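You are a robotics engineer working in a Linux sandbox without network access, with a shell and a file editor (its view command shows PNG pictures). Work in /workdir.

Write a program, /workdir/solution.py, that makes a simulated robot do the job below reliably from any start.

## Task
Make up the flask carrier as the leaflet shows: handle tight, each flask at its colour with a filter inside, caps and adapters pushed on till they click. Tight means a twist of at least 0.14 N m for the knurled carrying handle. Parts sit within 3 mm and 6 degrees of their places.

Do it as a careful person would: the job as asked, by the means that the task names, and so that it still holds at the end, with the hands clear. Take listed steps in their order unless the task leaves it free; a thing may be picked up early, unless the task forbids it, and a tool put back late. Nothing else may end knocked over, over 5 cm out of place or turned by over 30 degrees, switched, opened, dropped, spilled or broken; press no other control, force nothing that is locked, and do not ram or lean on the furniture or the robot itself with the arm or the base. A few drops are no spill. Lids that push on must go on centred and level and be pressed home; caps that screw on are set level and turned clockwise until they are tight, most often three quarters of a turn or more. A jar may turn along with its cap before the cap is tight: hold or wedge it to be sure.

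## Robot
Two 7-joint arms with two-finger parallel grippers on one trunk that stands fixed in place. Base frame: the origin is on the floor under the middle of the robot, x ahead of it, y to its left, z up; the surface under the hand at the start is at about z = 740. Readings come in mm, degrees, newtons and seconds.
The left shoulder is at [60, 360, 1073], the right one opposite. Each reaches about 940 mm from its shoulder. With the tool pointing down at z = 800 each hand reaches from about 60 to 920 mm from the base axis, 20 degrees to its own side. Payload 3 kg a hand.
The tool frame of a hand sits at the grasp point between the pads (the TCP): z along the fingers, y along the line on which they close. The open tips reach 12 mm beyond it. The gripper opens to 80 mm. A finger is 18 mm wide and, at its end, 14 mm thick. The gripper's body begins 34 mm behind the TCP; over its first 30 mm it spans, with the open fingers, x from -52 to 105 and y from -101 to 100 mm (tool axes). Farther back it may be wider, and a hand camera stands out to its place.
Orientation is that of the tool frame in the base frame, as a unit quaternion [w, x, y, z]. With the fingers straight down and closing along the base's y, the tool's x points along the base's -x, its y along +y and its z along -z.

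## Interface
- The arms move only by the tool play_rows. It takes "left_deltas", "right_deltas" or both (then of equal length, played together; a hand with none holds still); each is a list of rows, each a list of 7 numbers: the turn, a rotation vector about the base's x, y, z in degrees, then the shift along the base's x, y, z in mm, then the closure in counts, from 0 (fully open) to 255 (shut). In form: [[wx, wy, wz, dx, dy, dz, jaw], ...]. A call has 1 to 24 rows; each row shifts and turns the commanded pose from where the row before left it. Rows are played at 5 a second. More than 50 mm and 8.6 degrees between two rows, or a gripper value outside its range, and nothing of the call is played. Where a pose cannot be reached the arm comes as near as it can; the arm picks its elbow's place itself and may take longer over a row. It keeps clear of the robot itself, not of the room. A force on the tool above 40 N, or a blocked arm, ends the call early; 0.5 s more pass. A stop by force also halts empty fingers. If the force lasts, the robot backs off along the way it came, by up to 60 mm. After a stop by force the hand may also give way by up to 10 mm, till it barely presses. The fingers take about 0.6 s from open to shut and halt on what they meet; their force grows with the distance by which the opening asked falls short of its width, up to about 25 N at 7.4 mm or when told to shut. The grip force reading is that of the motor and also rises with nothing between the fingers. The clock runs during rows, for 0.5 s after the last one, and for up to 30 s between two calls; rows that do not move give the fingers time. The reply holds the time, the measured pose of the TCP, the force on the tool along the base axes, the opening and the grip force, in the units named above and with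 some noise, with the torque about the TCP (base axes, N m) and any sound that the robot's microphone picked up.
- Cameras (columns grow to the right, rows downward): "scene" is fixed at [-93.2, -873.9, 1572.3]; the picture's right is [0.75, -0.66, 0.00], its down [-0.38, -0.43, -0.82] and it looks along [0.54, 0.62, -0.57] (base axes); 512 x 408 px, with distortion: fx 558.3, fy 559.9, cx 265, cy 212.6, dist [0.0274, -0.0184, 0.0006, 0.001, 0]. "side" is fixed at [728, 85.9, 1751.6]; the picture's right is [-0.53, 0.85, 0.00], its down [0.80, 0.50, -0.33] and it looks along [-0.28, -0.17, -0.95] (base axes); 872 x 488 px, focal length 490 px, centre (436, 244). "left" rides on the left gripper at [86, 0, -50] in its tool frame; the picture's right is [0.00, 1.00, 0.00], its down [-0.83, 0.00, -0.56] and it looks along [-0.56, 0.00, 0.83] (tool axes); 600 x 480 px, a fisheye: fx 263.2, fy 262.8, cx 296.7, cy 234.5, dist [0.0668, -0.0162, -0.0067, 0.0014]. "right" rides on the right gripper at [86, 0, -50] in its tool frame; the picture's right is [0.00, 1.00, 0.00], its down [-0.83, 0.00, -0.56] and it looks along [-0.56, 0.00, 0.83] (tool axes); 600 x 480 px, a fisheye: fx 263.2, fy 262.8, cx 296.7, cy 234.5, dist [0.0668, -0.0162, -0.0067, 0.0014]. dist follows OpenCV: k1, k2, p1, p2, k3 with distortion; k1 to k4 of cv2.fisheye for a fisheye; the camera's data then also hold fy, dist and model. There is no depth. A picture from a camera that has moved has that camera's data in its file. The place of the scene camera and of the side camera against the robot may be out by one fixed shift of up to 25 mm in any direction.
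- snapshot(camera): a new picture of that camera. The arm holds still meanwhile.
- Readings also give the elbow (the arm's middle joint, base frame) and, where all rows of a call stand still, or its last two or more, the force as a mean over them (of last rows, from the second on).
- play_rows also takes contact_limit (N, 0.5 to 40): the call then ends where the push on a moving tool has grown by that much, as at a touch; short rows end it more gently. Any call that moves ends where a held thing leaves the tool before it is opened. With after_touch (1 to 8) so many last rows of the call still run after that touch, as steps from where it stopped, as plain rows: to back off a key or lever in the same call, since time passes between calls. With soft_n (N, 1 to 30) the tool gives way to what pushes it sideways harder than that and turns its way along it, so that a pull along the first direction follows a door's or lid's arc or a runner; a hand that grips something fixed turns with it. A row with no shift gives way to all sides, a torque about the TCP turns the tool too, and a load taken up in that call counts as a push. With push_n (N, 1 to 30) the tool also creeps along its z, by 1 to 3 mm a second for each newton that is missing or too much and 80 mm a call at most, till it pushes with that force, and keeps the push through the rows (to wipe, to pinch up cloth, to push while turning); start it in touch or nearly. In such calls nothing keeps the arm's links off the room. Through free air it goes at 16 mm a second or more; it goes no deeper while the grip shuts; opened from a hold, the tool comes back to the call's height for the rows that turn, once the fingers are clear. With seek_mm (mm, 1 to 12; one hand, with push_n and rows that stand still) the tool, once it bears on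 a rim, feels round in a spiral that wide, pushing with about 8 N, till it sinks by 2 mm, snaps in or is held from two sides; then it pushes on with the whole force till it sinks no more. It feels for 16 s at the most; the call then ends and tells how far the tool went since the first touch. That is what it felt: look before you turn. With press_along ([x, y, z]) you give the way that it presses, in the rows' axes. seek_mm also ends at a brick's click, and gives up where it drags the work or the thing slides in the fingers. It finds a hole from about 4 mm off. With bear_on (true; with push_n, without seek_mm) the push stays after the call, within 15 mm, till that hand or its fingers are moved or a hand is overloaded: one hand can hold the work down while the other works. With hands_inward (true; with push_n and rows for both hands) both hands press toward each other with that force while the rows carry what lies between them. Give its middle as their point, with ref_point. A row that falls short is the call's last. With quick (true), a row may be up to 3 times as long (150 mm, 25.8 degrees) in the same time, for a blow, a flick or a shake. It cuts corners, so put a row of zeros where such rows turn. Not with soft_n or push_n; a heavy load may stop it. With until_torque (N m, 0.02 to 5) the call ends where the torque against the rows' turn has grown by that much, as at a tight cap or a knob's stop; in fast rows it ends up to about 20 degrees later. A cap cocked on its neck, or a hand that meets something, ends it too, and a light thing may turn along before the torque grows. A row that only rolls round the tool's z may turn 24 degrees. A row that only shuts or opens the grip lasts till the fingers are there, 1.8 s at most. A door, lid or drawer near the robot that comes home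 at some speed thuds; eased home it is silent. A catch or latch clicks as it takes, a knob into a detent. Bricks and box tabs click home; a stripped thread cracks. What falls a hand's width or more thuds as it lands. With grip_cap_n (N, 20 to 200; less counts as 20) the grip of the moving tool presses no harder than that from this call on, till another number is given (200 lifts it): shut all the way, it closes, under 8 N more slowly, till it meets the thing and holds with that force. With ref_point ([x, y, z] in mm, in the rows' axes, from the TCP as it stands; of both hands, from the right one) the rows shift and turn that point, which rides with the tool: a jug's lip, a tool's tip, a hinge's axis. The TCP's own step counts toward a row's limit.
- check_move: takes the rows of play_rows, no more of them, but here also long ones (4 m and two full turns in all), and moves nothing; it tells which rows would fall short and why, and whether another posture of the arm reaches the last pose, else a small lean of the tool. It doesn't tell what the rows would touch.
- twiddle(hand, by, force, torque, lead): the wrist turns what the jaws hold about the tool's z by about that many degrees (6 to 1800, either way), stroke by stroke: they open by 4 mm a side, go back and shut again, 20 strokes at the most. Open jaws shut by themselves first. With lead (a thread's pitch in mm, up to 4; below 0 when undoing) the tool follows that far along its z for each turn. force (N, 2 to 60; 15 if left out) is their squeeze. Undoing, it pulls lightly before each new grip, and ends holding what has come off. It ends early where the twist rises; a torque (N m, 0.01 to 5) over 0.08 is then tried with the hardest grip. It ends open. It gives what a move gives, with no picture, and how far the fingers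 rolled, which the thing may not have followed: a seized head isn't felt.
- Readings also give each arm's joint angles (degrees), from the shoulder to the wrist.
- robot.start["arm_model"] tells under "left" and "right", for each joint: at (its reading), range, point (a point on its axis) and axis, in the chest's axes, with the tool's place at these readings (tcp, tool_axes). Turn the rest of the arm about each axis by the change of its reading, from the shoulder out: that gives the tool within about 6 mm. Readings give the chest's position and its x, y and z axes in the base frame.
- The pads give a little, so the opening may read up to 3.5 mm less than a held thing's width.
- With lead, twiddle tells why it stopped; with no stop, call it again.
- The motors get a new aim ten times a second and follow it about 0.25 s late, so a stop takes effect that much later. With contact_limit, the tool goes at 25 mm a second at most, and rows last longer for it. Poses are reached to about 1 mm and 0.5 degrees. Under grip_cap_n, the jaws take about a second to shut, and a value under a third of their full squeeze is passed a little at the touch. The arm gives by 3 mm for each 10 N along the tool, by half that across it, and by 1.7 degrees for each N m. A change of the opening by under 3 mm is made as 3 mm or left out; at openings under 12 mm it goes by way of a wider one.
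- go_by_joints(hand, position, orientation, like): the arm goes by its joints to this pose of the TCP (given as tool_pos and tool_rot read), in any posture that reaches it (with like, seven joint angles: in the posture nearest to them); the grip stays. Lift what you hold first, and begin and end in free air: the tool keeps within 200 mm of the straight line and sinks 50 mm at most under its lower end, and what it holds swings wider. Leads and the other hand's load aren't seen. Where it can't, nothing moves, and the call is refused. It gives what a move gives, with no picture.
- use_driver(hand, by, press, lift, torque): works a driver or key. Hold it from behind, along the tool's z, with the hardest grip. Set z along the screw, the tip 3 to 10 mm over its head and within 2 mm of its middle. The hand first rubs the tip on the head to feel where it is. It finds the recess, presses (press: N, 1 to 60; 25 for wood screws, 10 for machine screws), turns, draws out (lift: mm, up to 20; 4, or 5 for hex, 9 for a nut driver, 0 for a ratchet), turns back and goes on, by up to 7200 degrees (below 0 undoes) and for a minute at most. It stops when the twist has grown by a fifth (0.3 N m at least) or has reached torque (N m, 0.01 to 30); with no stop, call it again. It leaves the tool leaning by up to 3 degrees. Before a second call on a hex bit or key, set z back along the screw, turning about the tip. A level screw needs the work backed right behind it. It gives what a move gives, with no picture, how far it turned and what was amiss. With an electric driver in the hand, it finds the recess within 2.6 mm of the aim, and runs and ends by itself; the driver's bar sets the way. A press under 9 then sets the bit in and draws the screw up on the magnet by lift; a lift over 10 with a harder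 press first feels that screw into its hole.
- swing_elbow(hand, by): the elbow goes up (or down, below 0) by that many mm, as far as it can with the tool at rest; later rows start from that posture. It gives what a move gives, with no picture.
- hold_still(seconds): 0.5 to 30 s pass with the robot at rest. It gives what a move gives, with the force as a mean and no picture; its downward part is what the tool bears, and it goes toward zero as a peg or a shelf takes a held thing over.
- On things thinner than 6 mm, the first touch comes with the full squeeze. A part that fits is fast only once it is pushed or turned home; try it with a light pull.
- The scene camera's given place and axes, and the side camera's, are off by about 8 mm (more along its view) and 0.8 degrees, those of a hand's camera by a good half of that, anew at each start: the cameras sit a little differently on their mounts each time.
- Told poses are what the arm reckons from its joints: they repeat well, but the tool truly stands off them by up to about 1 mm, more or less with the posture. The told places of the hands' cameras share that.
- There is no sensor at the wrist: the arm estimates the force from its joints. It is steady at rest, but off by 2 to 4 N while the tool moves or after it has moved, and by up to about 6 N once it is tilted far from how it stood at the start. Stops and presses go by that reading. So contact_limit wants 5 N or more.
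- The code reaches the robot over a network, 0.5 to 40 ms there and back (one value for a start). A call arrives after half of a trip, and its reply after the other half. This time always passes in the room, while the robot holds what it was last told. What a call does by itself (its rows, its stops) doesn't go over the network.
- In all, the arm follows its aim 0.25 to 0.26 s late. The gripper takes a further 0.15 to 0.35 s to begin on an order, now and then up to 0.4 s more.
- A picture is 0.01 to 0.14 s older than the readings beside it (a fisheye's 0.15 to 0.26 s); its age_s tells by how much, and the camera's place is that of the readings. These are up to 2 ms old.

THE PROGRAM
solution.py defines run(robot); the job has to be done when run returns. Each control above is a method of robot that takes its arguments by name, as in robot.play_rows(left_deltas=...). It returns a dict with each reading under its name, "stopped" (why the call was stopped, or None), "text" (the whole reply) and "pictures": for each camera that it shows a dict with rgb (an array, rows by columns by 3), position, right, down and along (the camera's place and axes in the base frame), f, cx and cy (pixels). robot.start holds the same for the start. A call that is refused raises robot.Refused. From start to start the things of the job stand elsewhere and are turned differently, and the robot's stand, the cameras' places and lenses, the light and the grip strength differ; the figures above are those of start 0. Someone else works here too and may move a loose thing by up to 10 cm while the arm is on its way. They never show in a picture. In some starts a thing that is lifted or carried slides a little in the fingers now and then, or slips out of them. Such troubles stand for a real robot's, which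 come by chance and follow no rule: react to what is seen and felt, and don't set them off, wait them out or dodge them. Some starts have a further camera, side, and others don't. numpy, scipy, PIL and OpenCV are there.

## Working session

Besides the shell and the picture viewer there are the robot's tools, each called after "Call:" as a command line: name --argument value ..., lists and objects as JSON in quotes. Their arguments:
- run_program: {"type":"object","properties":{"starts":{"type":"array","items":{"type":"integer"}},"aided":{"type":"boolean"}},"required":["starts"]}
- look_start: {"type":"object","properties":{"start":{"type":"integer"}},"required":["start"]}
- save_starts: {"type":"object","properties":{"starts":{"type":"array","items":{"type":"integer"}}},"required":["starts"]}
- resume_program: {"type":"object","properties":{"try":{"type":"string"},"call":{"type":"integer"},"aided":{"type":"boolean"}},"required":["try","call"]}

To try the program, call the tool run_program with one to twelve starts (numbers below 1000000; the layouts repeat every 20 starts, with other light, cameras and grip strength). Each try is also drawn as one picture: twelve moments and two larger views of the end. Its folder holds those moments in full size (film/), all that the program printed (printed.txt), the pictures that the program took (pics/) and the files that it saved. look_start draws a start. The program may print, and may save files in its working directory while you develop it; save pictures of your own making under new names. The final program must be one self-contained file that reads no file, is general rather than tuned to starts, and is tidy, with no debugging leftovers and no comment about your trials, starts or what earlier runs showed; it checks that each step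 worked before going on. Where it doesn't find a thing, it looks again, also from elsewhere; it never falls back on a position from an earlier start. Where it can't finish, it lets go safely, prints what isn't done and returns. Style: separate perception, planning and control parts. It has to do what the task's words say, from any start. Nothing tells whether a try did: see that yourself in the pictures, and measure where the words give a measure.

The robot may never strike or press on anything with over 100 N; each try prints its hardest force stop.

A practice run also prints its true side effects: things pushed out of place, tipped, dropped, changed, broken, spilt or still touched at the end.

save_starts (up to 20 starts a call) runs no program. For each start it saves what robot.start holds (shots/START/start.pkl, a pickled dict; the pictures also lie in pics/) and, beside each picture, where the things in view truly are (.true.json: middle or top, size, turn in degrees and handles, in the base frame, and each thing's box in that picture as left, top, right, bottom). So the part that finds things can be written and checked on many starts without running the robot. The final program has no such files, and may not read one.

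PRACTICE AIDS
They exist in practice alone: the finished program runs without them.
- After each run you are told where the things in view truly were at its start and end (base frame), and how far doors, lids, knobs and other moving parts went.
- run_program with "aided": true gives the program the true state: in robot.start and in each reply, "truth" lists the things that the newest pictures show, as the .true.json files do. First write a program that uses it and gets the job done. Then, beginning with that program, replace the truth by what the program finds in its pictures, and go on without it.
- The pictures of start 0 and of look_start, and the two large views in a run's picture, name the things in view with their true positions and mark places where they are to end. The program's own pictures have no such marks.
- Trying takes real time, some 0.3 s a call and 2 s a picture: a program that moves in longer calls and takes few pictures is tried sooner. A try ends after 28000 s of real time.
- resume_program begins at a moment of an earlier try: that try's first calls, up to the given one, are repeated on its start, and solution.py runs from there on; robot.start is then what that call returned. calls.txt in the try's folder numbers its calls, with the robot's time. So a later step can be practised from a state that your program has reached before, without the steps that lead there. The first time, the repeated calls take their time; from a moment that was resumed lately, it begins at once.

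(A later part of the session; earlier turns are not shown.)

```bash
cd /workdir; cat > /workdir/dev_common.py <<'E'
import pickle, json, glob, numpy as np, cv2
def load(s): return pickle.load(open(f'/workdir/shots/{s}/start.pkl','rb'))
def truth(s):
    out={}
    for f in glob.glob(f'/workdir/shots/{s}/pics/*.true.json'):
        for t in json.load(open(f))['things']:
            out[(t['name'],tuple(t['centre']))]=t
    return sorted(out.values(),key=lambda t:t['name'])
E
python3 -c "
from dev_common import *
for s in range(20):
    d=load(s)
    print('=====',s,list(d['pictures']),d['left_tool_pos'],d['left_tool_rot'],d['right_tool_pos'],d['right_tool_rot'],d['chest position'])
    for t in truth(s): print('  ',t['name'],t['centre'],t['size'],t['yaw'],t['tilt'],t['foot_top_z'],{k:v for k,v in t.items() if k not in('name','centre','size','yaw','tilt','foot_top_z','box')} or '')
" > /tmp/all.txt; head -130 /tmp/all.txt; grep ===== /tmp/all.txt
```

```text
===== 0 ['scene', 'right', 'left', 'side'] [499.3, 211.0, 1099.4] [0.0, -0.001, 1.0, 0.0] [613.5, -310.0, 1022.4] [0.0, -0.001, 1.0, 0.0] [0.1, 0.2, 1073.1]
   angled steel adapter [580.0, -213.0, 790.0] [21.0, 48.0, 89.0] -90.0 4 [744.0, 836.0] 
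   angled steel adapter [581.0, -344.0, 751.0] [21.0, 48.0, 89.0] -93.0 90 [739.0, 764.0] 
   angled steel adapter [642.0, -213.0, 790.0] [21.0, 48.0, 89.0] -90.0 4 [744.0, 836.0] 
   blue-taped flask [591.0, 294.0, 799.0] [40.0, 40.0, 106.0] -93.0 0 [746.0, 852.0] 
   brown rubber cap [453.0, 302.0, 769.0] [48.0, 48.0, 46.0] -93.0 0 [746.0, 792.0] 
   brown rubber cap [448.0, 219.0, 769.0] [48.0, 48.0, 46.0] -93.0 0 [746.0, 792.0] 
   brown rubber cap [521.0, 298.0, 769.0] [48.0, 48.0, 46.0] -93.0 0 [746.0, 792.0] 
   flask carrier [567.0, 0.0, 758.0] [284.0, 66.0, 36.0] 150.0 0 [740.0, 776.0] 
   green-taped flask [586.0, 210.0, 799.0] [40.0, 40.0, 106.0] -93.0 0 [746.0, 852.0] 
   knurled carrying handle [662.0, -255.0, 824.0] [30.0, 30.0, 144.0] -90.0 0 [752.0, 896.0] 
   red-taped flask [657.0, 290.0, 799.0] [40.0, 40.0, 106.0] -93.0 0 [746.0, 852.0] 
   white filter insert [445.0, -219.0, 753.0] [30.0, 30.0, 15.0] -90.0 0 [746.0, 761.0] 
   white filter insert [445.0, -291.0, 753.0] [30.0, 30.0, 15.0] -90.0 0 [746.0, 761.0] 
   white filter insert [505.0, -219.0, 753.0] [30.0, 30.0, 15.0] -90.0 0 [746.0, 761.0] 
   white filter insert [491.0, -339.0, 751.0] [30.0, 30.0, 15.0] 56.0 19 [737.0, 765.0] 
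   yellow-taped flask [652.0, 206.0, 799.0] [40.0, 40.0, 106.0] -93.0 0 [746.0, 852.0] 
===== 1 ['scene', 'right', 'left', 'side'] [540.3, 136.1, 1033.1] [0.0, -0.001, 1.0, 0.0] [417.1, -330.8, 1047.4] [0.0, -0.001, 1.0, -0.002] [0.0, -0.0, 1073.1]
   angled steel adapter [604.0, -264.0, 751.0] [21.0, 48.0, 89.0] 88.0 90 [739.0, 763.0] 
   angled steel adapter [529.0, -401.0, 755.0] [21.0, 48.0, 89.0] -134.0 92 [739.0, 770.0] 
   angled steel adapter [642.0, -313.0, 790.0] [21.0, 48.0, 89.0] -90.0 4 [744.0, 836.0] 
   blue-taped flask [596.0, 172.0, 799.0] [40.0, 40.0, 106.0] -93.0 0 [746.0, 852.0] 
   brown rubber cap [458.0, 180.0, 769.0] [48.0, 48.0, 46.0] -93.0 0 [746.0, 792.0] 
   brown rubber cap [451.0, 113.0, 769.0] [48.0, 48.0, 46.0] 77.0 0 [746.0, 792.0] 
   brown rubber cap [524.0, 192.0, 769.0] [48.0, 48.0, 46.0] 80.0 0 [746.0, 792.0] 
   flask carrier [542.0, -44.0, 758.0] [284.0, 66.0, 36.0] 0.0 0 [740.0, 776.0] 
   green-taped flask [591.0, 88.0, 799.0] [40.0, 40.0, 106.0] -93.0 0 [746.0, 852.0] 
   knurled carrying handle [662.0, -355.0, 824.0] [30.0, 30.0, 144.0] -90.0 0 [752.0, 896.0] 
   red-taped flask [662.0, 168.0, 799.0] [40.0, 40.0, 106.0] -93.0 0 [746.0, 852.0] 
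   white filter insert [445.0, -319.0, 753.0] [30.0, 30.0, 15.0] -90.0 0 [746.0, 761.0] 
   white filter insert [445.0, -391.0, 753.0] [30.0, 30.0, 15.0] -90.0 0 [746.0, 761.0] 
   white filter insert [681.0, -268.0, 750.0] [30.0, 30.0, 15.0] -111.0 17 [738.0, 763.0] 
   white filter insert [514.0, -326.0, 753.0] [30.0, 30.0, 15.0] -173.0 0 [746.0, 761.0] 
   yellow-taped flask [657.0, 84.0, 799.0] [40.0, 40.0, 106.0] -93.0 0 [746.0, 852.0] 
===== 2 ['scene', 'right', 'left', 'side'] [400.8, 605.4, 1000.5] [0.0, 0.001, 1.0, -0.001] [493.9, -244.7, 1070.6] [0.0, -0.001, 1.0, 0.0] [0.2, -0.1, 1072.9]
   angled steel adapter [722.0, -223.0, 751.0] [21.0, 48.0, 89.0] 95.0 100 [726.0, 777.0] 
   angled steel adapter [680.0, -347.0, 790.0] [21.0, 48.0, 89.0] -90.0 4 [744.0, 836.0] 
   angled steel adapter [807.0, -239.0, 749.0] [21.0, 48.0, 89.0] -160.0 92 [733.0, 764.0] 
   blue-taped flask [690.0, 219.0, 799.0] [40.0, 40.0, 106.0] -100.0 0 [746.0, 852.0] 
   brown rubber cap [554.0, 244.0, 769.0] [48.0, 48.0, 46.0] -100.0 0 [746.0, 792.0] 
   brown rubber cap [517.0, 114.0, 767.0] [48.0, 48.0, 46.0] 134.0 11 [738.0, 796.0] 
   brown rubber cap [625.0, 283.0, 767.0] [48.0, 48.0, 46.0] -97.0 10 [740.0, 794.0] 
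   flask carrier [633.0, -36.0, 758.0] [284.0, 66.0, 36.0] 28.0 0 [740.0, 776.0] 
   green-taped flask [675.0, 137.0, 799.0] [40.0, 40.0, 106.0] -100.0 0 [746.0, 852.0] 
   knurled carrying handle [762.0, -305.0, 824.0] [30.0, 30.0, 144.0] -90.0 0 [752.0, 896.0] 
   red-taped flask [755.0, 207.0, 799.0] [40.0, 40.0, 106.0] -100.0 0 [746.0, 852.0] 
   white filter insert [545.0, -269.0, 753.0] [30.0, 30.0, 15.0] -90.0 0 [746.0, 761.0] 
   white filter insert [545.0, -340.0, 753.0] [30.0, 30.0, 15.0] -90.0 0 [746.0, 761.0] 
   white filter insert [623.0, -239.0, 753.0] [30.0, 30.0, 15.0] 100.0 0 [746.0, 761.0] 
   white filter insert [622.0, -302.0, 753.0] [30.0, 30.0, 15.0] -112.0 0 [746.0, 761.0] 
   yellow-taped flask [740.0, 125.0, 799.0] [40.0, 40.0, 106.0] -100.0 0 [746.0, 852.0] 
===== 3 ['scene', 'right', 'left', 'side'] [601.2, 190.0, 1033.5] [0.0, -0.001, 1.0, 0.0] [605.7, -342.6, 1004.7] [0.0, 0.0, 1.0, 0.0] [-0.0, -0.1, 1072.9]
   angled steel adapter [589.0, -212.0, 790.0] [21.0, 48.0, 89.0] -87.0 4 [744.0, 836.0] 
   angled steel adapter [597.0, -347.0, 749.0] [21.0, 48.0, 89.0] -118.0 86 [734.0, 763.0] 
   angled steel adapter [651.0, -208.0, 790.0] [21.0, 48.0, 89.0] -87.0 4 [744.0, 836.0] 
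   blue-taped flask [586.0, 292.0, 799.0] [40.0, 40.0, 106.0] -90.0 0 [746.0, 852.0] 
   brown rubber cap [448.0, 292.0, 769.0] [48.0, 48.0, 46.0] -90.0 0 [746.0, 792.0] 
   brown rubber cap [419.0, 226.0, 769.0] [48.0, 48.0, 46.0] -89.0 0 [746.0, 792.0] 
   brown rubber cap [520.0, 343.0, 767.0] [48.0, 48.0, 46.0] -75.0 11 [739.0, 795.0] 
   flask carrier [554.0, -20.0, 758.0] [284.0, 66.0, 36.0] 57.0 0 [740.0, 776.0] 
   green-taped flask [586.0, 208.0, 799.0] [40.0, 40.0, 106.0] -90.0 0 [746.0, 852.0] 
   knurled carrying handle [673.0, -249.0, 824.0] [30.0, 30.0, 144.0] -87.0 0 [752.0, 896.0] 
   red-taped flask [743.0, 303.0, 793.0] [40.0, 40.0, 106.0] -77.0 0 [740.0, 846.0] 
   white filter insert [454.0, -225.0, 753.0] [30.0, 30.0, 15.0] -87.0 0 [746.0, 761.0] 
   white filter insert [458.0, -297.0, 753.0] [30.0, 30.0, 15.0] -87.0 0 [746.0, 761.0] 
   white filter insert [514.0, -222.0, 753.0] [30.0, 30.0, 15.0] -87.0 0 [746.0, 761.0] 
   white filter insert [534.0, -277.0, 753.0] [30.0, 30.0, 15.0] 20.0 0 [746.0, 761.0] 
   yellow-taped flask [652.0, 208.0, 799.0] [40.0, 40.0, 106.0] -90.0 0 [746.0, 852.0] 
===== 4 ['scene', 'right', 'left', 'side'] [522.6, 161.0, 1038.6] [-0.001, 0.0, 1.0, 0.0] [600.0, -322.8, 1090.4] [0.0, -0.001, 1.0, 0.0] [-0.0, 0.0, 1072.9]
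   angled steel adapter [576.0, -167.0, 790.0] [21.0, 48.0, 89.0] -93.0 4 [744.0, 836.0] 
   angled steel adapter [571.0, -250.0, 790.0] [21.0, 48.0, 89.0] -93.0 4 [744.0, 836.0] 
   angled steel adapter [638.0, -170.0, 790.0] [21.0, 48.0, 89.0] -93.0 4 [744.0, 836.0] 
   blue-taped flask [597.0, 329.0, 799.0] [40.0, 40.0, 106.0] -91.0 0 [746.0, 852.0] 
   brown rubber cap [459.0, 331.0, 769.0] [48.0, 48.0, 46.0] -91.0 0 [746.0, 792.0] 
   brown rubber cap [458.0, 247.0, 769.0] [48.0, 48.0, 46.0] -91.0 0 [746.0, 792.0] 
   brown rubber cap [527.0, 330.0, 769.0] [48.0, 48.0, 46.0] -91.0 0 [746.0, 792.0] 
   flask carrier [546.0, 7.0, 758.0] [284.0, 66.0, 36.0] 7.0 0 [740.0, 776.0] 
   green-taped flask [596.0, 245.0, 799.0] [40.0, 40.0, 106.0] -91.0 0 [746.0, 852.0] 
   knurled carrying handle [655.0, -213.0, 824.0] [30.0, 30.0, 144.0] -93.0 0 [752.0, 896.0] 
   red-taped flask [663.0, 328.0, 799.0] [40.0, 40.0, 106.0] -91.0 0 [746.0, 852.0] 
   white filter insert [440.0, -165.0, 753.0] [30.0, 30.0, 15.0] -93.0 0 [746.0, 761.0] 
   white filter insert [436.0, -236.0, 753.0] [30.0, 30.0, 15.0] -93.0 0 [746.0, 761.0] 
   white filter insert [493.0, -124.0, 752.0] [30.0, 30.0, 15.0] 31.0 27 [735.0, 768.0] 
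   white filter insert [491.0, -288.0, 751.0] [30.0, 30.0, 15.0] 26.0 20 [737.0, 765.0] 
   yellow-taped flask [662.0, 244.0, 799.0] [40.0, 40.0, 106.0] -91.0 0 [746.0, 852.0] 
===== 5 ['scene', 'right', 'left', 'side'] [512.2, 194.4, 996.1] [0.0, -0.001, 1.0, 0.0] [565.1, -214.3, 1015.0] [0.0, 0.0, 1.0, 0.0] [0.2, -0.2, 1072.9]
   angled steel adapter [680.0, -163.0, 790.0] [21.0, 48.0, 89.0] -90.0 4 [744.0, 836.0] 
   angled steel adapter [680.0, -247.0, 790.0] [21.0, 48.0, 89.0] -90.0 4 [744.0, 836.0] 
   angled steel adapter [742.0, -163.0, 790.0] [21.0, 48.0, 89.0] -90.0 4 [744.0, 836.0] 
   blue-taped flask [688.0, 336.0, 799.0] [40.0, 40.0, 106.0] -88.0 0 [746.0, 852.0] 
   brown rubber cap [550.0, 332.0, 769.0] [48.0, 48.0, 46.0] -88.0 0 [746.0, 792.0] 
   brown rubber cap [553.0, 248.0, 769.0] [48.0, 48.0, 46.0] -88.0 0 [746.0, 792.0] 
   brown rubber cap [618.0, 334.0, 769.0] [48.0, 48.0, 46.0] -88.0 0 [746.0, 792.0] 
   flask carrier [662.0, 105.0, 758.0] [284.0, 66.0, 36.0] 24.0 0 [740.0, 776.0] 
   green-taped flask [691.0, 252.0, 799.0] [40.0, 40.0, 106.0] -88.0 0 [746.0, 852.0] 
   knurled carrying handle [798.0, -188.0, 751.0] [30.0, 30.0, 144.0] -19.0 86 [729.0, 773.0] 
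   red-taped flask [754.0, 337.0, 799.0] [40.0, 40.0, 106.0] -88.0 0 [746.0, 852.0] 
   white filter insert [545.0, -169.0, 753.0] [30.0, 30.0, 15.0] -90.0 0 [746.0, 761.0] 
   white filter insert [545.0, -240.0, 753.0] [30.0, 30.0, 15.0] -90.0 0 [746.0, 761.0] 
   white filter insert [598.0, -208.0, 753.0] [30.0, 30.0, 15.0] 180.0 0 [746.0, 761.0] 
   white filter insert [677.0, -289.0, 751.0] [30.0, 30.0, 15.0] -30.0 19 [737.0, 764.0] 
   yellow-taped flask [757.0, 253.0, 799.0] [40.0, 40.0, 106.0] -88.0 0 [746.0, 852.0] 
===== 6 ['scene', 'right', 'left', 'side'] [543.1, 131.6, 1063.2] [-0.001, 0.0, 1.0, 0.0] [561.2, -387.9, 1001.5] [0.0, 0.0, 1.0, 0.0] [-0.0, 0.1, 1072.9]
   angled steel adapter [555.0, -273.0, 752.0] [21.0, 48.0, 89.0] 100.0 103 [723.0, 782.0] 
   angled steel adapter [580.0, -397.0, 790.0] [21.0, 48.0, 89.0] -90.0 4 [744.0, 836.0] 
   angled steel adapter [642.0, -313.0, 790.0] [21.0, 48.0, 89.0] -90.0 4 [744.0, 836.0] 
   blue-taped flask [585.0, 183.0, 799.0] [40.0, 40.0, 106.0] -90.0 0 [746.0, 852.0] 
   brown rubber cap [447.0, 183.0, 769.0] [48.0, 48.0, 46.0] -90.0 0 [746.0, 792.0] 
   brown rubber cap [447.0, 99.0, 769.0] [48.0, 48.0, 46.0] -90.0 0 [746.0, 792.0] 
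   brown rubber cap [515.0, 183.0, 769.0] [48.0, 48.0, 46.0] -90.0 0 [746.0, 792.0] 
   flask carrier [545.0, -63.0, 758.0] [284.0, 66.0, 36.0] -153.0 0 [740.0, 776.0] 
   green-taped flask [585.0, 99.0, 799.0] [40.0, 40.0, 106.0] -90.0 0 [746.0, 852.0] 
   knurled carrying handle [662.0, -355.0, 824.0] [30.0, 30.0, 144.0] -90.0 0 [752.0, 896.0] 
   red-taped flask [735.0, 203.0, 793.0] [40.0, 40.0, 106.0] -160.0 0 [740.0, 846.0] 
   white filter insert [445.0, -319.0, 753.0] [30.0, 30.0, 15.0] -90.0 0 [746.0, 761.0] 
   white filter insert [445.0, -391.0, 753.0] [30.0, 30.0, 15.0] -90.0 0 [746.0, 761.0] 
   white filter insert [590.0, -439.0, 751.0] [30.0, 30.0, 15.0] -60.0 19 [737.0, 764.0] 
   white filter insert [505.0, -391.0, 753.0] [30.0, 30.0, 15.0] -90.0 0 [746.0, 761.0] 
   yellow-taped flask [651.0, 99.0, 799.0] [40.0, 40.0, 106.0] -90.0 0 [746.0, 852.0] 
===== 7 ['scene', 'right', 'left', 'side'] [449.6, 250.4, 1075.0] [0.0, -0.002, 1.0, -0.001] [563.5, -248.3, 1063.2] [0.0, 0.0, 1.0, 0.0] [0.1, -0.0, 1073.0]
   angled steel adapter [576.0, -171.0, 790.0] [21.0, 48.0, 89.0] -94.0 4 [744.0, 836.0] 
   angled steel adapter [571.0, -255.0, 790.0] [21.0, 48.0, 89.0] -94.0 4 [744.0, 836.0] 
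   angled steel adapter [681.0, -154.0, 749.0] [21.0, 48.0, 89.0] 54.0 92 [733.0, 764.0] 
   blue-taped flask [586.0, 342.0, 799.0] [40.0, 40.0, 106.0] -90.0 0 [746.0, 852.0] 
   brown rubber cap [448.0, 342.0, 769.0] [48.0, 48.0, 46.0] -90.0 0 [746.0, 792.0] 
   brown rubber cap [399.0, 234.0, 767.0] [48.0, 48.0, 46.0] -153.0 10 [739.0, 795.0] 
   brown rubber cap [516.0, 342.0, 769.0] [48.0, 48.0, 46.0] -90.0 0 [746.0, 792.0] 
   flask carrier [544.0, 63.0, 758.0] [284.0, 66.0, 36.0] -70.0 0 [740.0, 776.0] 
   green-taped flask [586.0, 258.0, 799.0] [40.0, 40.0, 106.0] -90.0 0 [746.0, 852.0] 
   knurled carrying handle [655.0, -218.0, 824.0] [30.0, 30.0, 144.0] -94.0 0 [752.0, 896.0] 
===== 0 ['scene', 'right', 'left', 'side'] [499.3, 211.0, 1099.4] [0.0, -0.001, 1.0, 0.0] [613.5, -310.0, 1022.4] [0.0, -0.001, 1.0, 0.0] [0.1, 0.2, 1073.1]
===== 1 ['scene', 'right', 'left', 'side'] [540.3, 136.1, 1033.1] [0.0, -0.001, 1.0, 0.0] [417.1, -330.8, 1047.4] [0.0, -0.001, 1.0, -0.002] [0.0, -0.0, 1073.1]
===== 2 ['scene', 'right', 'left', 'side'] [400.8, 605.4, 1000.5] [0.0, 0.001, 1.0, -0.001] [493.9, -244.7, 1070.6] [0.0, -0.001, 1.0, 0.0] [0.2, -0.1, 1072.9]
===== 3 ['scene', 'right', 'left', 'side'] [601.2, 190.0, 1033.5] [0.0, -0.001, 1.0, 0.0] [605.7, -342.6, 1004.7] [0.0, 0.0, 1.0, 0.0] [-0.0, -0.1, 1072.9]
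===== 4 ['scene', 'right', 'left', 'side'] [522.6, 161.0, 1038.6] [-0.001, 0.0, 1.0, 0.0] [600.0, -322.8, 1090.4] [0.0, -0.001, 1.0, 0.0] [-0.0, 0.0, 1072.9]
===== 5 ['scene', 'right', 'left', 'side'] [512.2, 194.4, 996.1] [0.0, -0.001, 1.0, 0.0] [565.1, -214.3, 1015.0] [0.0, 0.0, 1.0, 0.0] [0.2, -0.2, 1072.9]
===== 6 ['scene', 'right', 'left', 'side'] [543.1, 131.6, 1063.2] [-0.001, 0.0, 1.0, 0.0] [561.2, -387.9, 1001.5] [0.0, 0.0, 1.0, 0.0] [-0.0, 0.1, 1072.9]
===== 7 ['scene', 'right', 'left', 'side'] [449.6, 250.4, 1075.0] [0.0, -0.002, 1.0, -0.001] [563.5, -248.3, 1063.2] [0.0, 0.0, 1.0, 0.0] [0.1, -0.0, 1073.0]
===== 8 ['scene', 'right', 'left', 'side'] [478.4, 214.1, 1037.5] [0.0, 0.0, 1.0, 0.0] [532.8, -183.3, 1010.8] [0.0, 0.0, 1.0, 0.0] [0.1, 0.0, 1073.0]
===== 9 ['scene', 'right', 'left', 'side'] [639.0, 231.8, 1049.4] [0.0, 0.0, 1.0, 0.0] [588.4, -299.8, 1085.1] [-0.001, -0.001, 1.0, 0.001] [-0.1, 0.0, 1073.3]
===== 10 ['scene', 'right', 'left', 'side'] [608.6, 300.6, 1009.4] [0.0, 0.0, 1.0, 0.0] [629.9, -214.6, 1017.3] [0.0, 0.0, 1.0, 0.001] [-0.2, 0.0, 1073.0]
===== 11 ['scene', 'right', 'left', 'side'] [538.1, 36.8, 1047.7] [0.0, 0.0, 1.0, 0.0] [493.0, -304.8, 1092.6] [0.0, 0.0, 1.0, 0.0] [0.1, 0.0, 1073.1]
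===== 12 ['scene', 'right', 'left', 'side'] [565.0, 273.8, 1093.1] [0.0, 0.0, 1.0, 0.0] [659.0, -226.6, 1007.5] [0.001, 0.001, 1.0, 0.0] [-0.1, 0.1, 1073.1]
===== 13 ['scene', 'right', 'left', 'side'] [506.0, 159.2, 1056.5] [0.0, 0.0, 1.0, 0.0] [555.3, -328.3, 1069.9] [0.0, 0.0, 1.0, 0.0] [0.0, -0.2, 1073.1]
===== 14 ['scene', 'right', 'left', 'side'] [608.2, 159.3, 1090.9] [0.0, -0.001, 1.0, 0.0] [519.9, -301.8, 1056.3] [0.0, 0.0, 1.0, 0.0] [-0.1, 0.2, 1072.8]
===== 15 ['scene', 'right', 'left', 'side'] [407.7, 48.4, 1094.6] [0.0, 0.0, 1.0, 0.0] [399.5, -322.7, 998.0] [0.0, 0.0, 1.0, 0.0] [0.1, 0.1, 1073.1]
===== 16 ['scene', 'right', 'left', 'side'] [546.2, 126.9, 1088.8] [0.0, 0.0, 1.0, 0.0] [535.9, -295.7, 1063.2] [0.0, 0.0, 1.0, 0.0] [-0.3, -0.1, 1072.9]
===== 17 ['scene', 'right', 'left', 'side'] [512.2, 252.4, 1077.8] [0.0, 0.0, 1.0, 0.0] [564.2, -243.1, 1094.5] [-0.001, 0.0, 1.0, 0.0] [0.0, -0.1, 1073.1]
===== 18 ['scene', 'right', 'left', 'side'] [591.6, 265.4, 1033.1] [0.0, 0.001, 1.0, 0.0] [456.2, -278.9, 1086.6] [0.0, 0.0, 1.0, 0.0] [-0.0, -0.1, 1072.9]
===== 19 ['scene', 'right', 'left', 'side'] [664.7, 198.3, 1041.0] [0.0, 0.0, 1.0, 0.0] [476.4, -222.9, 990.0] [-0.001, -0.001, 1.0, 0.0] [-0.1, 0.1, 1073.0]
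```

```bash
cd /workdir; sed -n '130,400p' /tmp/all.txt | sed -e 's/\.0//g' -e 's/angled steel //; s/brown rubber //; s/white filter insert/filter/; s/knurled carrying //; s/-taped flask//' | awk '{$1=$1};1' | sed -E 's/\[(21, 48, 89|40, 40, 106|48, 48, 46|30, 30, 15|30, 30, 144|284, 66, 36)\]//' | cut -c1-80; mkdir -p v; python3 -c "
from dev_common import *
for k in range(2):
    ims=[]
    for s in range(k*10,k*10+9):
        d=load(s); ims.append(cv2.resize(d['pictures']['side']['rgb'][:,:,::-1],(654,366),interpolation=cv2.INTER_AREA))
    cv2.imwrite(f'v/side{k}.png',np.vstack([np.hstack(ims[i*3:i*3+3]) for i in range(3)]))
"
```

```text
handle [655, -218, 824]  -94 0 [752, 896]
red [652, 342, 799]  -90 0 [746, 852]
filter [441, -168, 753]  -94 0 [746, 761]
filter [436, -239, 753]  -94 0 [746, 761]
filter [501, -172, 753]  -94 0 [746, 761]
filter [498, -272, 753]  56 0 [746, 761]
yellow [652, 258, 799]  -90 0 [746, 852]
===== 8 ['scene', 'right', 'left', 'side'] [478.4, 214.1, 1037.5] [0, 0, 1, 0] [
adapter [680, -163, 790]  -90 4 [744, 836]
adapter [680, -247, 790]  -90 4 [744, 836]
adapter [778, -155, 751]  -136 89 [738, 764]
blue [686, 342, 799]  -90 0 [746, 852]
cap [548, 342, 769]  -90 0 [746, 792]
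cap [548, 234, 769]  -22 0 [746, 792]
cap [616, 342, 769]  -90 0 [746, 792]
flask carrier [654, 8, 758]  -41 0 [740, 776]
green [686, 258, 799]  -90 0 [746, 852]
handle [762, -205, 824]  -90 0 [752, 896]
red [816, 284, 793]  19 0 [740, 846]
filter [545, -169, 753]  -90 0 [746, 761]
filter [545, -240, 753]  -90 0 [746, 761]
filter [605, -169, 753]  -90 0 [746, 761]
filter [567, -291, 750]  -41 17 [737, 764]
yellow [752, 258, 799]  -90 0 [746, 852]
===== 9 ['scene', 'right', 'left', 'side'] [639, 231.8, 1049.4] [0, 0, 1, 0] [58
adapter [573, -204, 790]  -85 4 [744, 836]
adapter [578, -325, 753]  -81 104 [722, 783]
adapter [635, -199, 790]  -85 4 [744, 836]
blue [586, 292, 799]  -90 0 [746, 852]
cap [448, 292, 769]  -90 0 [746, 792]
cap [429, 189, 769]  -14 0 [746, 792]
cap [517, 348, 766]  56 9 [738, 794]
flask carrier [525, -67, 758]  9 0 [740, 776]
green [586, 208, 799]  -90 0 [746, 852]
handle [658, -239, 824]  -85 0 [752, 896]
red [652, 292, 799]  -90 0 [746, 852]
filter [439, -223, 753]  -85 0 [746, 761]
filter [445, -294, 753]  -85 0 [746, 761]
filter [498, -217, 753]  -85 0 [746, 761]
filter [511, -313, 753]  122 0 [746, 761]
yellow [652, 208, 799]  -90 0 [746, 852]
===== 10 ['scene', 'right', 'left', 'side'] [608.6, 300.6, 1009.4] [0, 0, 1, 0] 
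adapter [480, -163, 790]  -90 4 [744, 836]
adapter [480, -247, 790]  -90 4 [744, 836]
adapter [542, -163, 790]  -90 4 [744, 836]
blue [486, 342, 799]  -90 0 [746, 852]
cap [348, 376, 769]  -114 0 [746, 792]
cap [301, 214, 766]  139 8 [739, 793]
cap [422, 394, 767]  93 10 [740, 794]
flask carrier [463, 44, 758]  143 0 [740, 776]
green [486, 258, 799]  -90 0 [746, 852]
handle [562, -205, 824]  -90 0 [752, 896]
red [647, 343, 793]  -67 0 [740, 846]
filter [345, -169, 753]  -90 0 [746, 761]
filter [345, -241, 753]  -90 0 [746, 761]
filter [336, -293, 750]  104 11 [738, 761]
filter [407, -190, 753]  1 0 [746, 761]
yellow [552, 258, 799]  -90 0 [746, 852]
===== 11 ['scene', 'right', 'left', 'side'] [538.1, 36.8, 1047.7] [0, 0, 1, 0] [
adapter [637, -242, 749]  136 92 [733, 764]
adapter [576, -410, 790]  -90 4 [743, 836]
adapter [682, -284, 749]  70 81 [726, 771]
blue [586, 192, 799]  -90 0 [746, 852]
cap [448, 192, 769]  -90 0 [746, 792]
cap [417, 97, 769]  -167 0 [746, 792]
cap [516, 192, 769]  -90 0 [746, 792]
flask carrier [548, -69, 758]  143 0 [740, 776]
green [586, 108, 799]  -90 0 [746, 852]
handle [658, -369, 824]  -90 0 [752, 896]
red [740, 194, 793]  127 0 [740, 846]
filter [442, -331, 753]  -90 0 [746, 761]
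filter [441, -403, 753]  -90 0 [746, 761]
filter [502, -332, 753]  -90 0 [746, 761]
filter [513, -422, 753]  -104 0 [746, 761]
yellow [652, 108, 799]  -90 0 [746, 852]
===== 12 ['scene', 'right', 'left', 'side'] [565, 273.8, 1093.1] [0, 0, 1, 0] [6
adapter [680, -163, 790]  -90 4 [744, 836]
adapter [680, -247, 790]  -90 4 [744, 836]
adapter [742, -163, 790]  -90 4 [744, 836]
blue [686, 324, 799]  -92 0 [746, 852]
cap [548, 329, 769]  -92 0 [746, 792]
cap [499, 233, 767]  119 11 [738, 796]
cap [616, 327, 769]  -92 0 [746, 792]
flask carrier [652, 40, 758]  -88 0 [740, 776]
green [682, 240, 799]  -92 0 [746, 852]
handle [762, -205, 824]  -90 0 [752, 896]
red [752, 321, 799]  -92 0 [746, 852]
filter [545, -169, 753]  -90 0 [746, 761]
filter [545, -240, 753]  -90 0 [746, 761]
filter [552, -289, 751]  -109 19 [737, 764]
filter [609, -142, 753]  -103 0 [746, 761]
yellow [748, 237, 799]  -92 0 [746, 852]
===== 13 ['scene', 'right', 'left', 'side'] [506, 159.2, 1056.5] [0, 0, 1, 0] [5
adapter [630, -263, 790]  -90 4 [744, 836]
adapter [630, -347, 790]  -90 4 [744, 836]
adapter [732, -239, 749]  37 92 [733, 764]
blue [650, 233, 799]  -89 0 [746, 852]
cap [512, 231, 769]  -89 0 [746, 792]
cap [499, 159, 769]  85 0 [746, 792]
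cap [580, 232, 769]  -89 0 [746, 792]
flask carrier [595, -89, 758]  0 0 [740, 776]
green [651, 149, 799]  -89 0 [746, 852]
handle [712, -305, 824]  -90 0 [752, 896]
red [798, 279, 793]  139 0 [740, 846]
filter [495, -269, 753]  -90 0 [746, 761]
filter [495, -341, 753]  -90 0 [746, 761]
filter [587, -218, 750]  -41 17 [737, 764]
filter [555, -341, 753]  -90 0 [746, 761]
yellow [717, 149, 799]  -89 0 [746, 852]
===== 14 ['scene', 'right', 'left', 'side'] [608.2, 159.3, 1090.9] [0, -001, 1, 
adapter [630, -263, 790]  -90 4 [744, 836]
adapter [630, -347, 790]  -90 4 [744, 836]
adapter [740, -260, 749]  21 92 [733, 764]
blue [636, 242, 799]  -90 0 [746, 852]
cap [498, 242, 769]  -90 0 [746, 792]
cap [498, 158, 769]  -90 0 [746, 792]
cap [566, 242, 769]  -90 0 [746, 792]
flask carrier [570, 10, 758]  -160 0 [740, 776]
green [636, 158, 799]  -90 0 [746, 852]
handle [712, -305, 824]  -90 0 [752, 896]
red [774, 225, 793]  -58 0 [740, 846]
filter [495, -269, 753]  -90 0 [746, 761]
filter [495, -341, 753]  -90 0 [746, 761]
filter [555, -269, 753]  -90 0 [746, 761]
filter [555, -340, 753]  -90 0 [746, 761]
yellow [702, 158, 799]  -90 0 [746, 852]
===== 15 ['scene', 'right', 'left', 'side'] [407.7, 48.4, 1094.6] [0, 0, 1, 0] [
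adapter [662, -310, 790]  -87 4 [744, 836]
adapter [667, -394, 790]  -87 4 [744, 836]
adapter [738, -226, 749]  68 92 [733, 764]
blue [700, 200, 799]  -88 0 [746, 852]
cap [562, 196, 769]  -88 0 [746, 792]
cap [553, 95, 769]  -112 0 [746, 792]
cap [630, 198, 769]  -88 0 [746, 792]
flask carrier [662, -62, 758]  171 0 [740, 776]
green [703, 116, 799]  -88 0 [746, 852]
handle [746, -348, 824]  -87 0 [752, 896]
red [766, 202, 799]  -88 0 [746, 852]
filter [528, -324, 753]  -87 0 [746, 761]
filter [531, -395, 753]  -87 0 [746, 761]
filter [667, -437, 751]  -101 19 [738, 764]
filter [591, -392, 753]  -87 0 [746, 761]
yellow [769, 118, 799]  -88 0 [746, 852]
===== 16 ['scene', 'right', 'left', 'side'] [546.2, 126.9, 1088.8] [0, 0, 1, 0] 
adapter [608, -222, 753]  105 107 [720, 787]
adapter [630, -347, 790]  -90 4 [744, 836]
adapter [711, -239, 752]  46 90 [742, 763]
blue [636, 242, 799]  -90 0 [746, 852]
cap [498, 242, 769]  -90 0 [746, 792]
cap [479, 134, 769]  161 0 [746, 792]
cap [566, 242, 769]  -90 0 [746, 792]
flask carrier [581, -36, 758]  90 0 [740, 776]
green [636, 158, 799]  -90 0 [746, 852]
handle [712, -305, 824]  -90 0 [752, 896]
red [702, 242, 799]  -90 0 [746, 852]
filter [495, -269, 753]  -90 0 [746, 761]
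filter [495, -341, 753]  -90 0 [746, 761]
filter [564, -313, 753]  -64 0 [746, 761]
filter [631, -391, 750]  92 16 [739, 762]
yellow [702, 158, 799]  -90 0 [746, 852]
===== 17 ['scene', 'right', 'left', 'side'] [512.2, 252.4, 1077.8] [0, 0, 1, 0] 
adapter [669, -126, 753]  106 104 [722, 783]
adapter [669, -251, 790]  -86 4 [744, 836]
adapter [725, -163, 790]  -86 4 [744, 836]
blue [686, 342, 799]  -90 0 [746, 852]
cap [547, 392, 767]  27 11 [738, 796]
cap [548, 258, 769]  -90 0 [746, 792]
cap [616, 342, 769]  -90 0 [746, 792]
flask carrier [673, 59, 758]  -116 0 [740, 776]
green [686, 258, 799]  -90 0 [746, 852]
handle [748, -203, 824]  -86 0 [752, 896]
red [838, 387, 793]  -21 0 [740, 846]
filter [529, -183, 753]  -86 0 [746, 761]
filter [534, -254, 753]  -86 0 [746, 761]
filter [596, -151, 753]  -112 0 [746, 761]
filter [607, -294, 752]  -84 25 [738, 765]
yellow [752, 258, 799]  -90 0 [746, 852]
===== 18 ['scene', 'right', 'left', 'side'] [591.6, 265.4, 1033.1] [0, 001, 1, 0
adapter [630, -213, 790]  -90 4 [744, 836]
adapter [630, -297, 790]  -90 4 [744, 836]
adapter [692, -213, 790]  -90 4 [744, 836]
blue [636, 292, 799]  -90 0 [746, 852]
cap [498, 292, 769]  -90 0 [746, 792]
cap [467, 215, 769]  -72 0 [746, 792]
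cap [566, 292, 769]  -90 0 [746, 792]
flask carrier [582, -4, 758]  111 0 [740, 776]
green [636, 208, 799]  -90 0 [746, 852]
handle [712, -255, 824]  -90 0 [752, 896]
red [795, 263, 793]  104 0 [740, 846]
filter [495, -219, 753]  -90 0 [746, 761]
filter [495, -291, 753]  -90 0 [746, 761]
filter [508, -339, 751]  -174 19 [738, 763]
filter [633, -365, 747]  -168 0 [740, 755]
yellow [702, 208, 799]  -90 0 [746, 852]
===== 19 ['scene', 'right', 'left', 'side'] [664.7, 198.3, 1041] [0, 0, 1, 0] [4
adapter [629, -213, 790]  -86 4 [744, 836]
adapter [635, -296, 790]  -86 4 [744, 836]
adapter [718, -187, 749]  -126 81 [725, 772]
blue [636, 292, 799]  -90 0 [746, 852]
cap [498, 292, 769]  -90 0 [746, 792]
cap [498, 208, 769]  -90 0 [746, 792]
cap [566, 292, 769]  -90 0 [746, 792]
flask carrier [602, 4, 758]  164 0 [740, 776]
green [636, 208, 799]  -90 0 [746, 852]
handle [714, -249, 824]  -86 0 [752, 896]
red [799, 293, 793]  -25 0 [740, 846]
filter [495, -229, 753]  -86 0 [746, 761]
filter [500, -300, 753]  -86 0 [746, 761]
filter [554, -224, 753]  -86 0 [746, 761]
filter [552, -289, 753]  -81 0 [746, 761]
yellow [702, 208, 799]  -90 0 [746, 852]
```

View /workdir/v/side0.png

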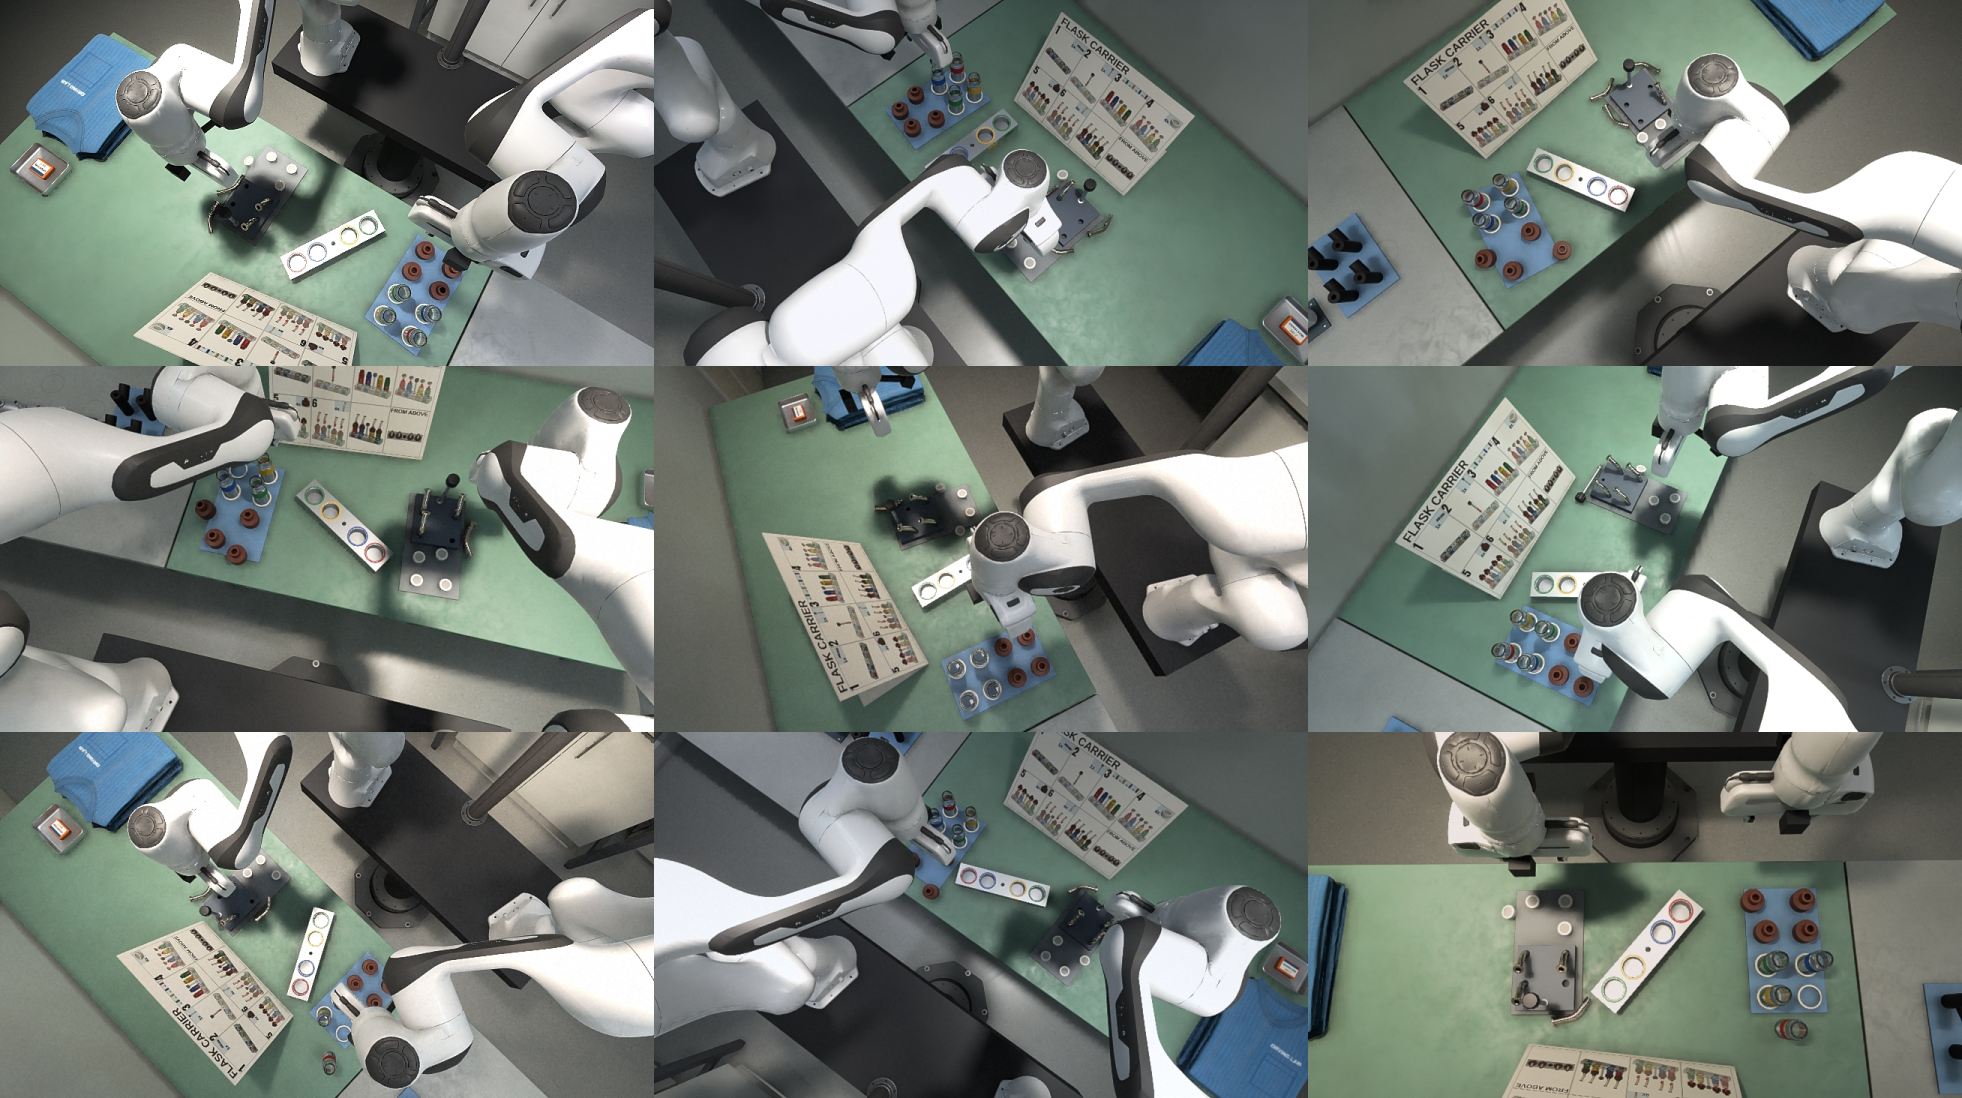

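```bash
cd /workdir; python3 -c "
from dev_common import *
d=load(8); cv2.imwrite('v/a.png',cv2.resize(d['pictures']['side']['rgb'][:,:,::-1],None,fx=2,fy=2,interpolation=cv2.INTER_CUBIC))
ims=[]
for s in range(20):
    d=load(s); ims.append(cv2.resize(d['pictures']['scene']['rgb'][:,:,::-1],(400,319),interpolation=cv2.INTER_AREA))
cv2.imwrite(f'v/scene.png',np.vstack([np.hstack(ims[i*5:i*5+5]) for i in range(4)]))
"
```

```text
(no output)
```

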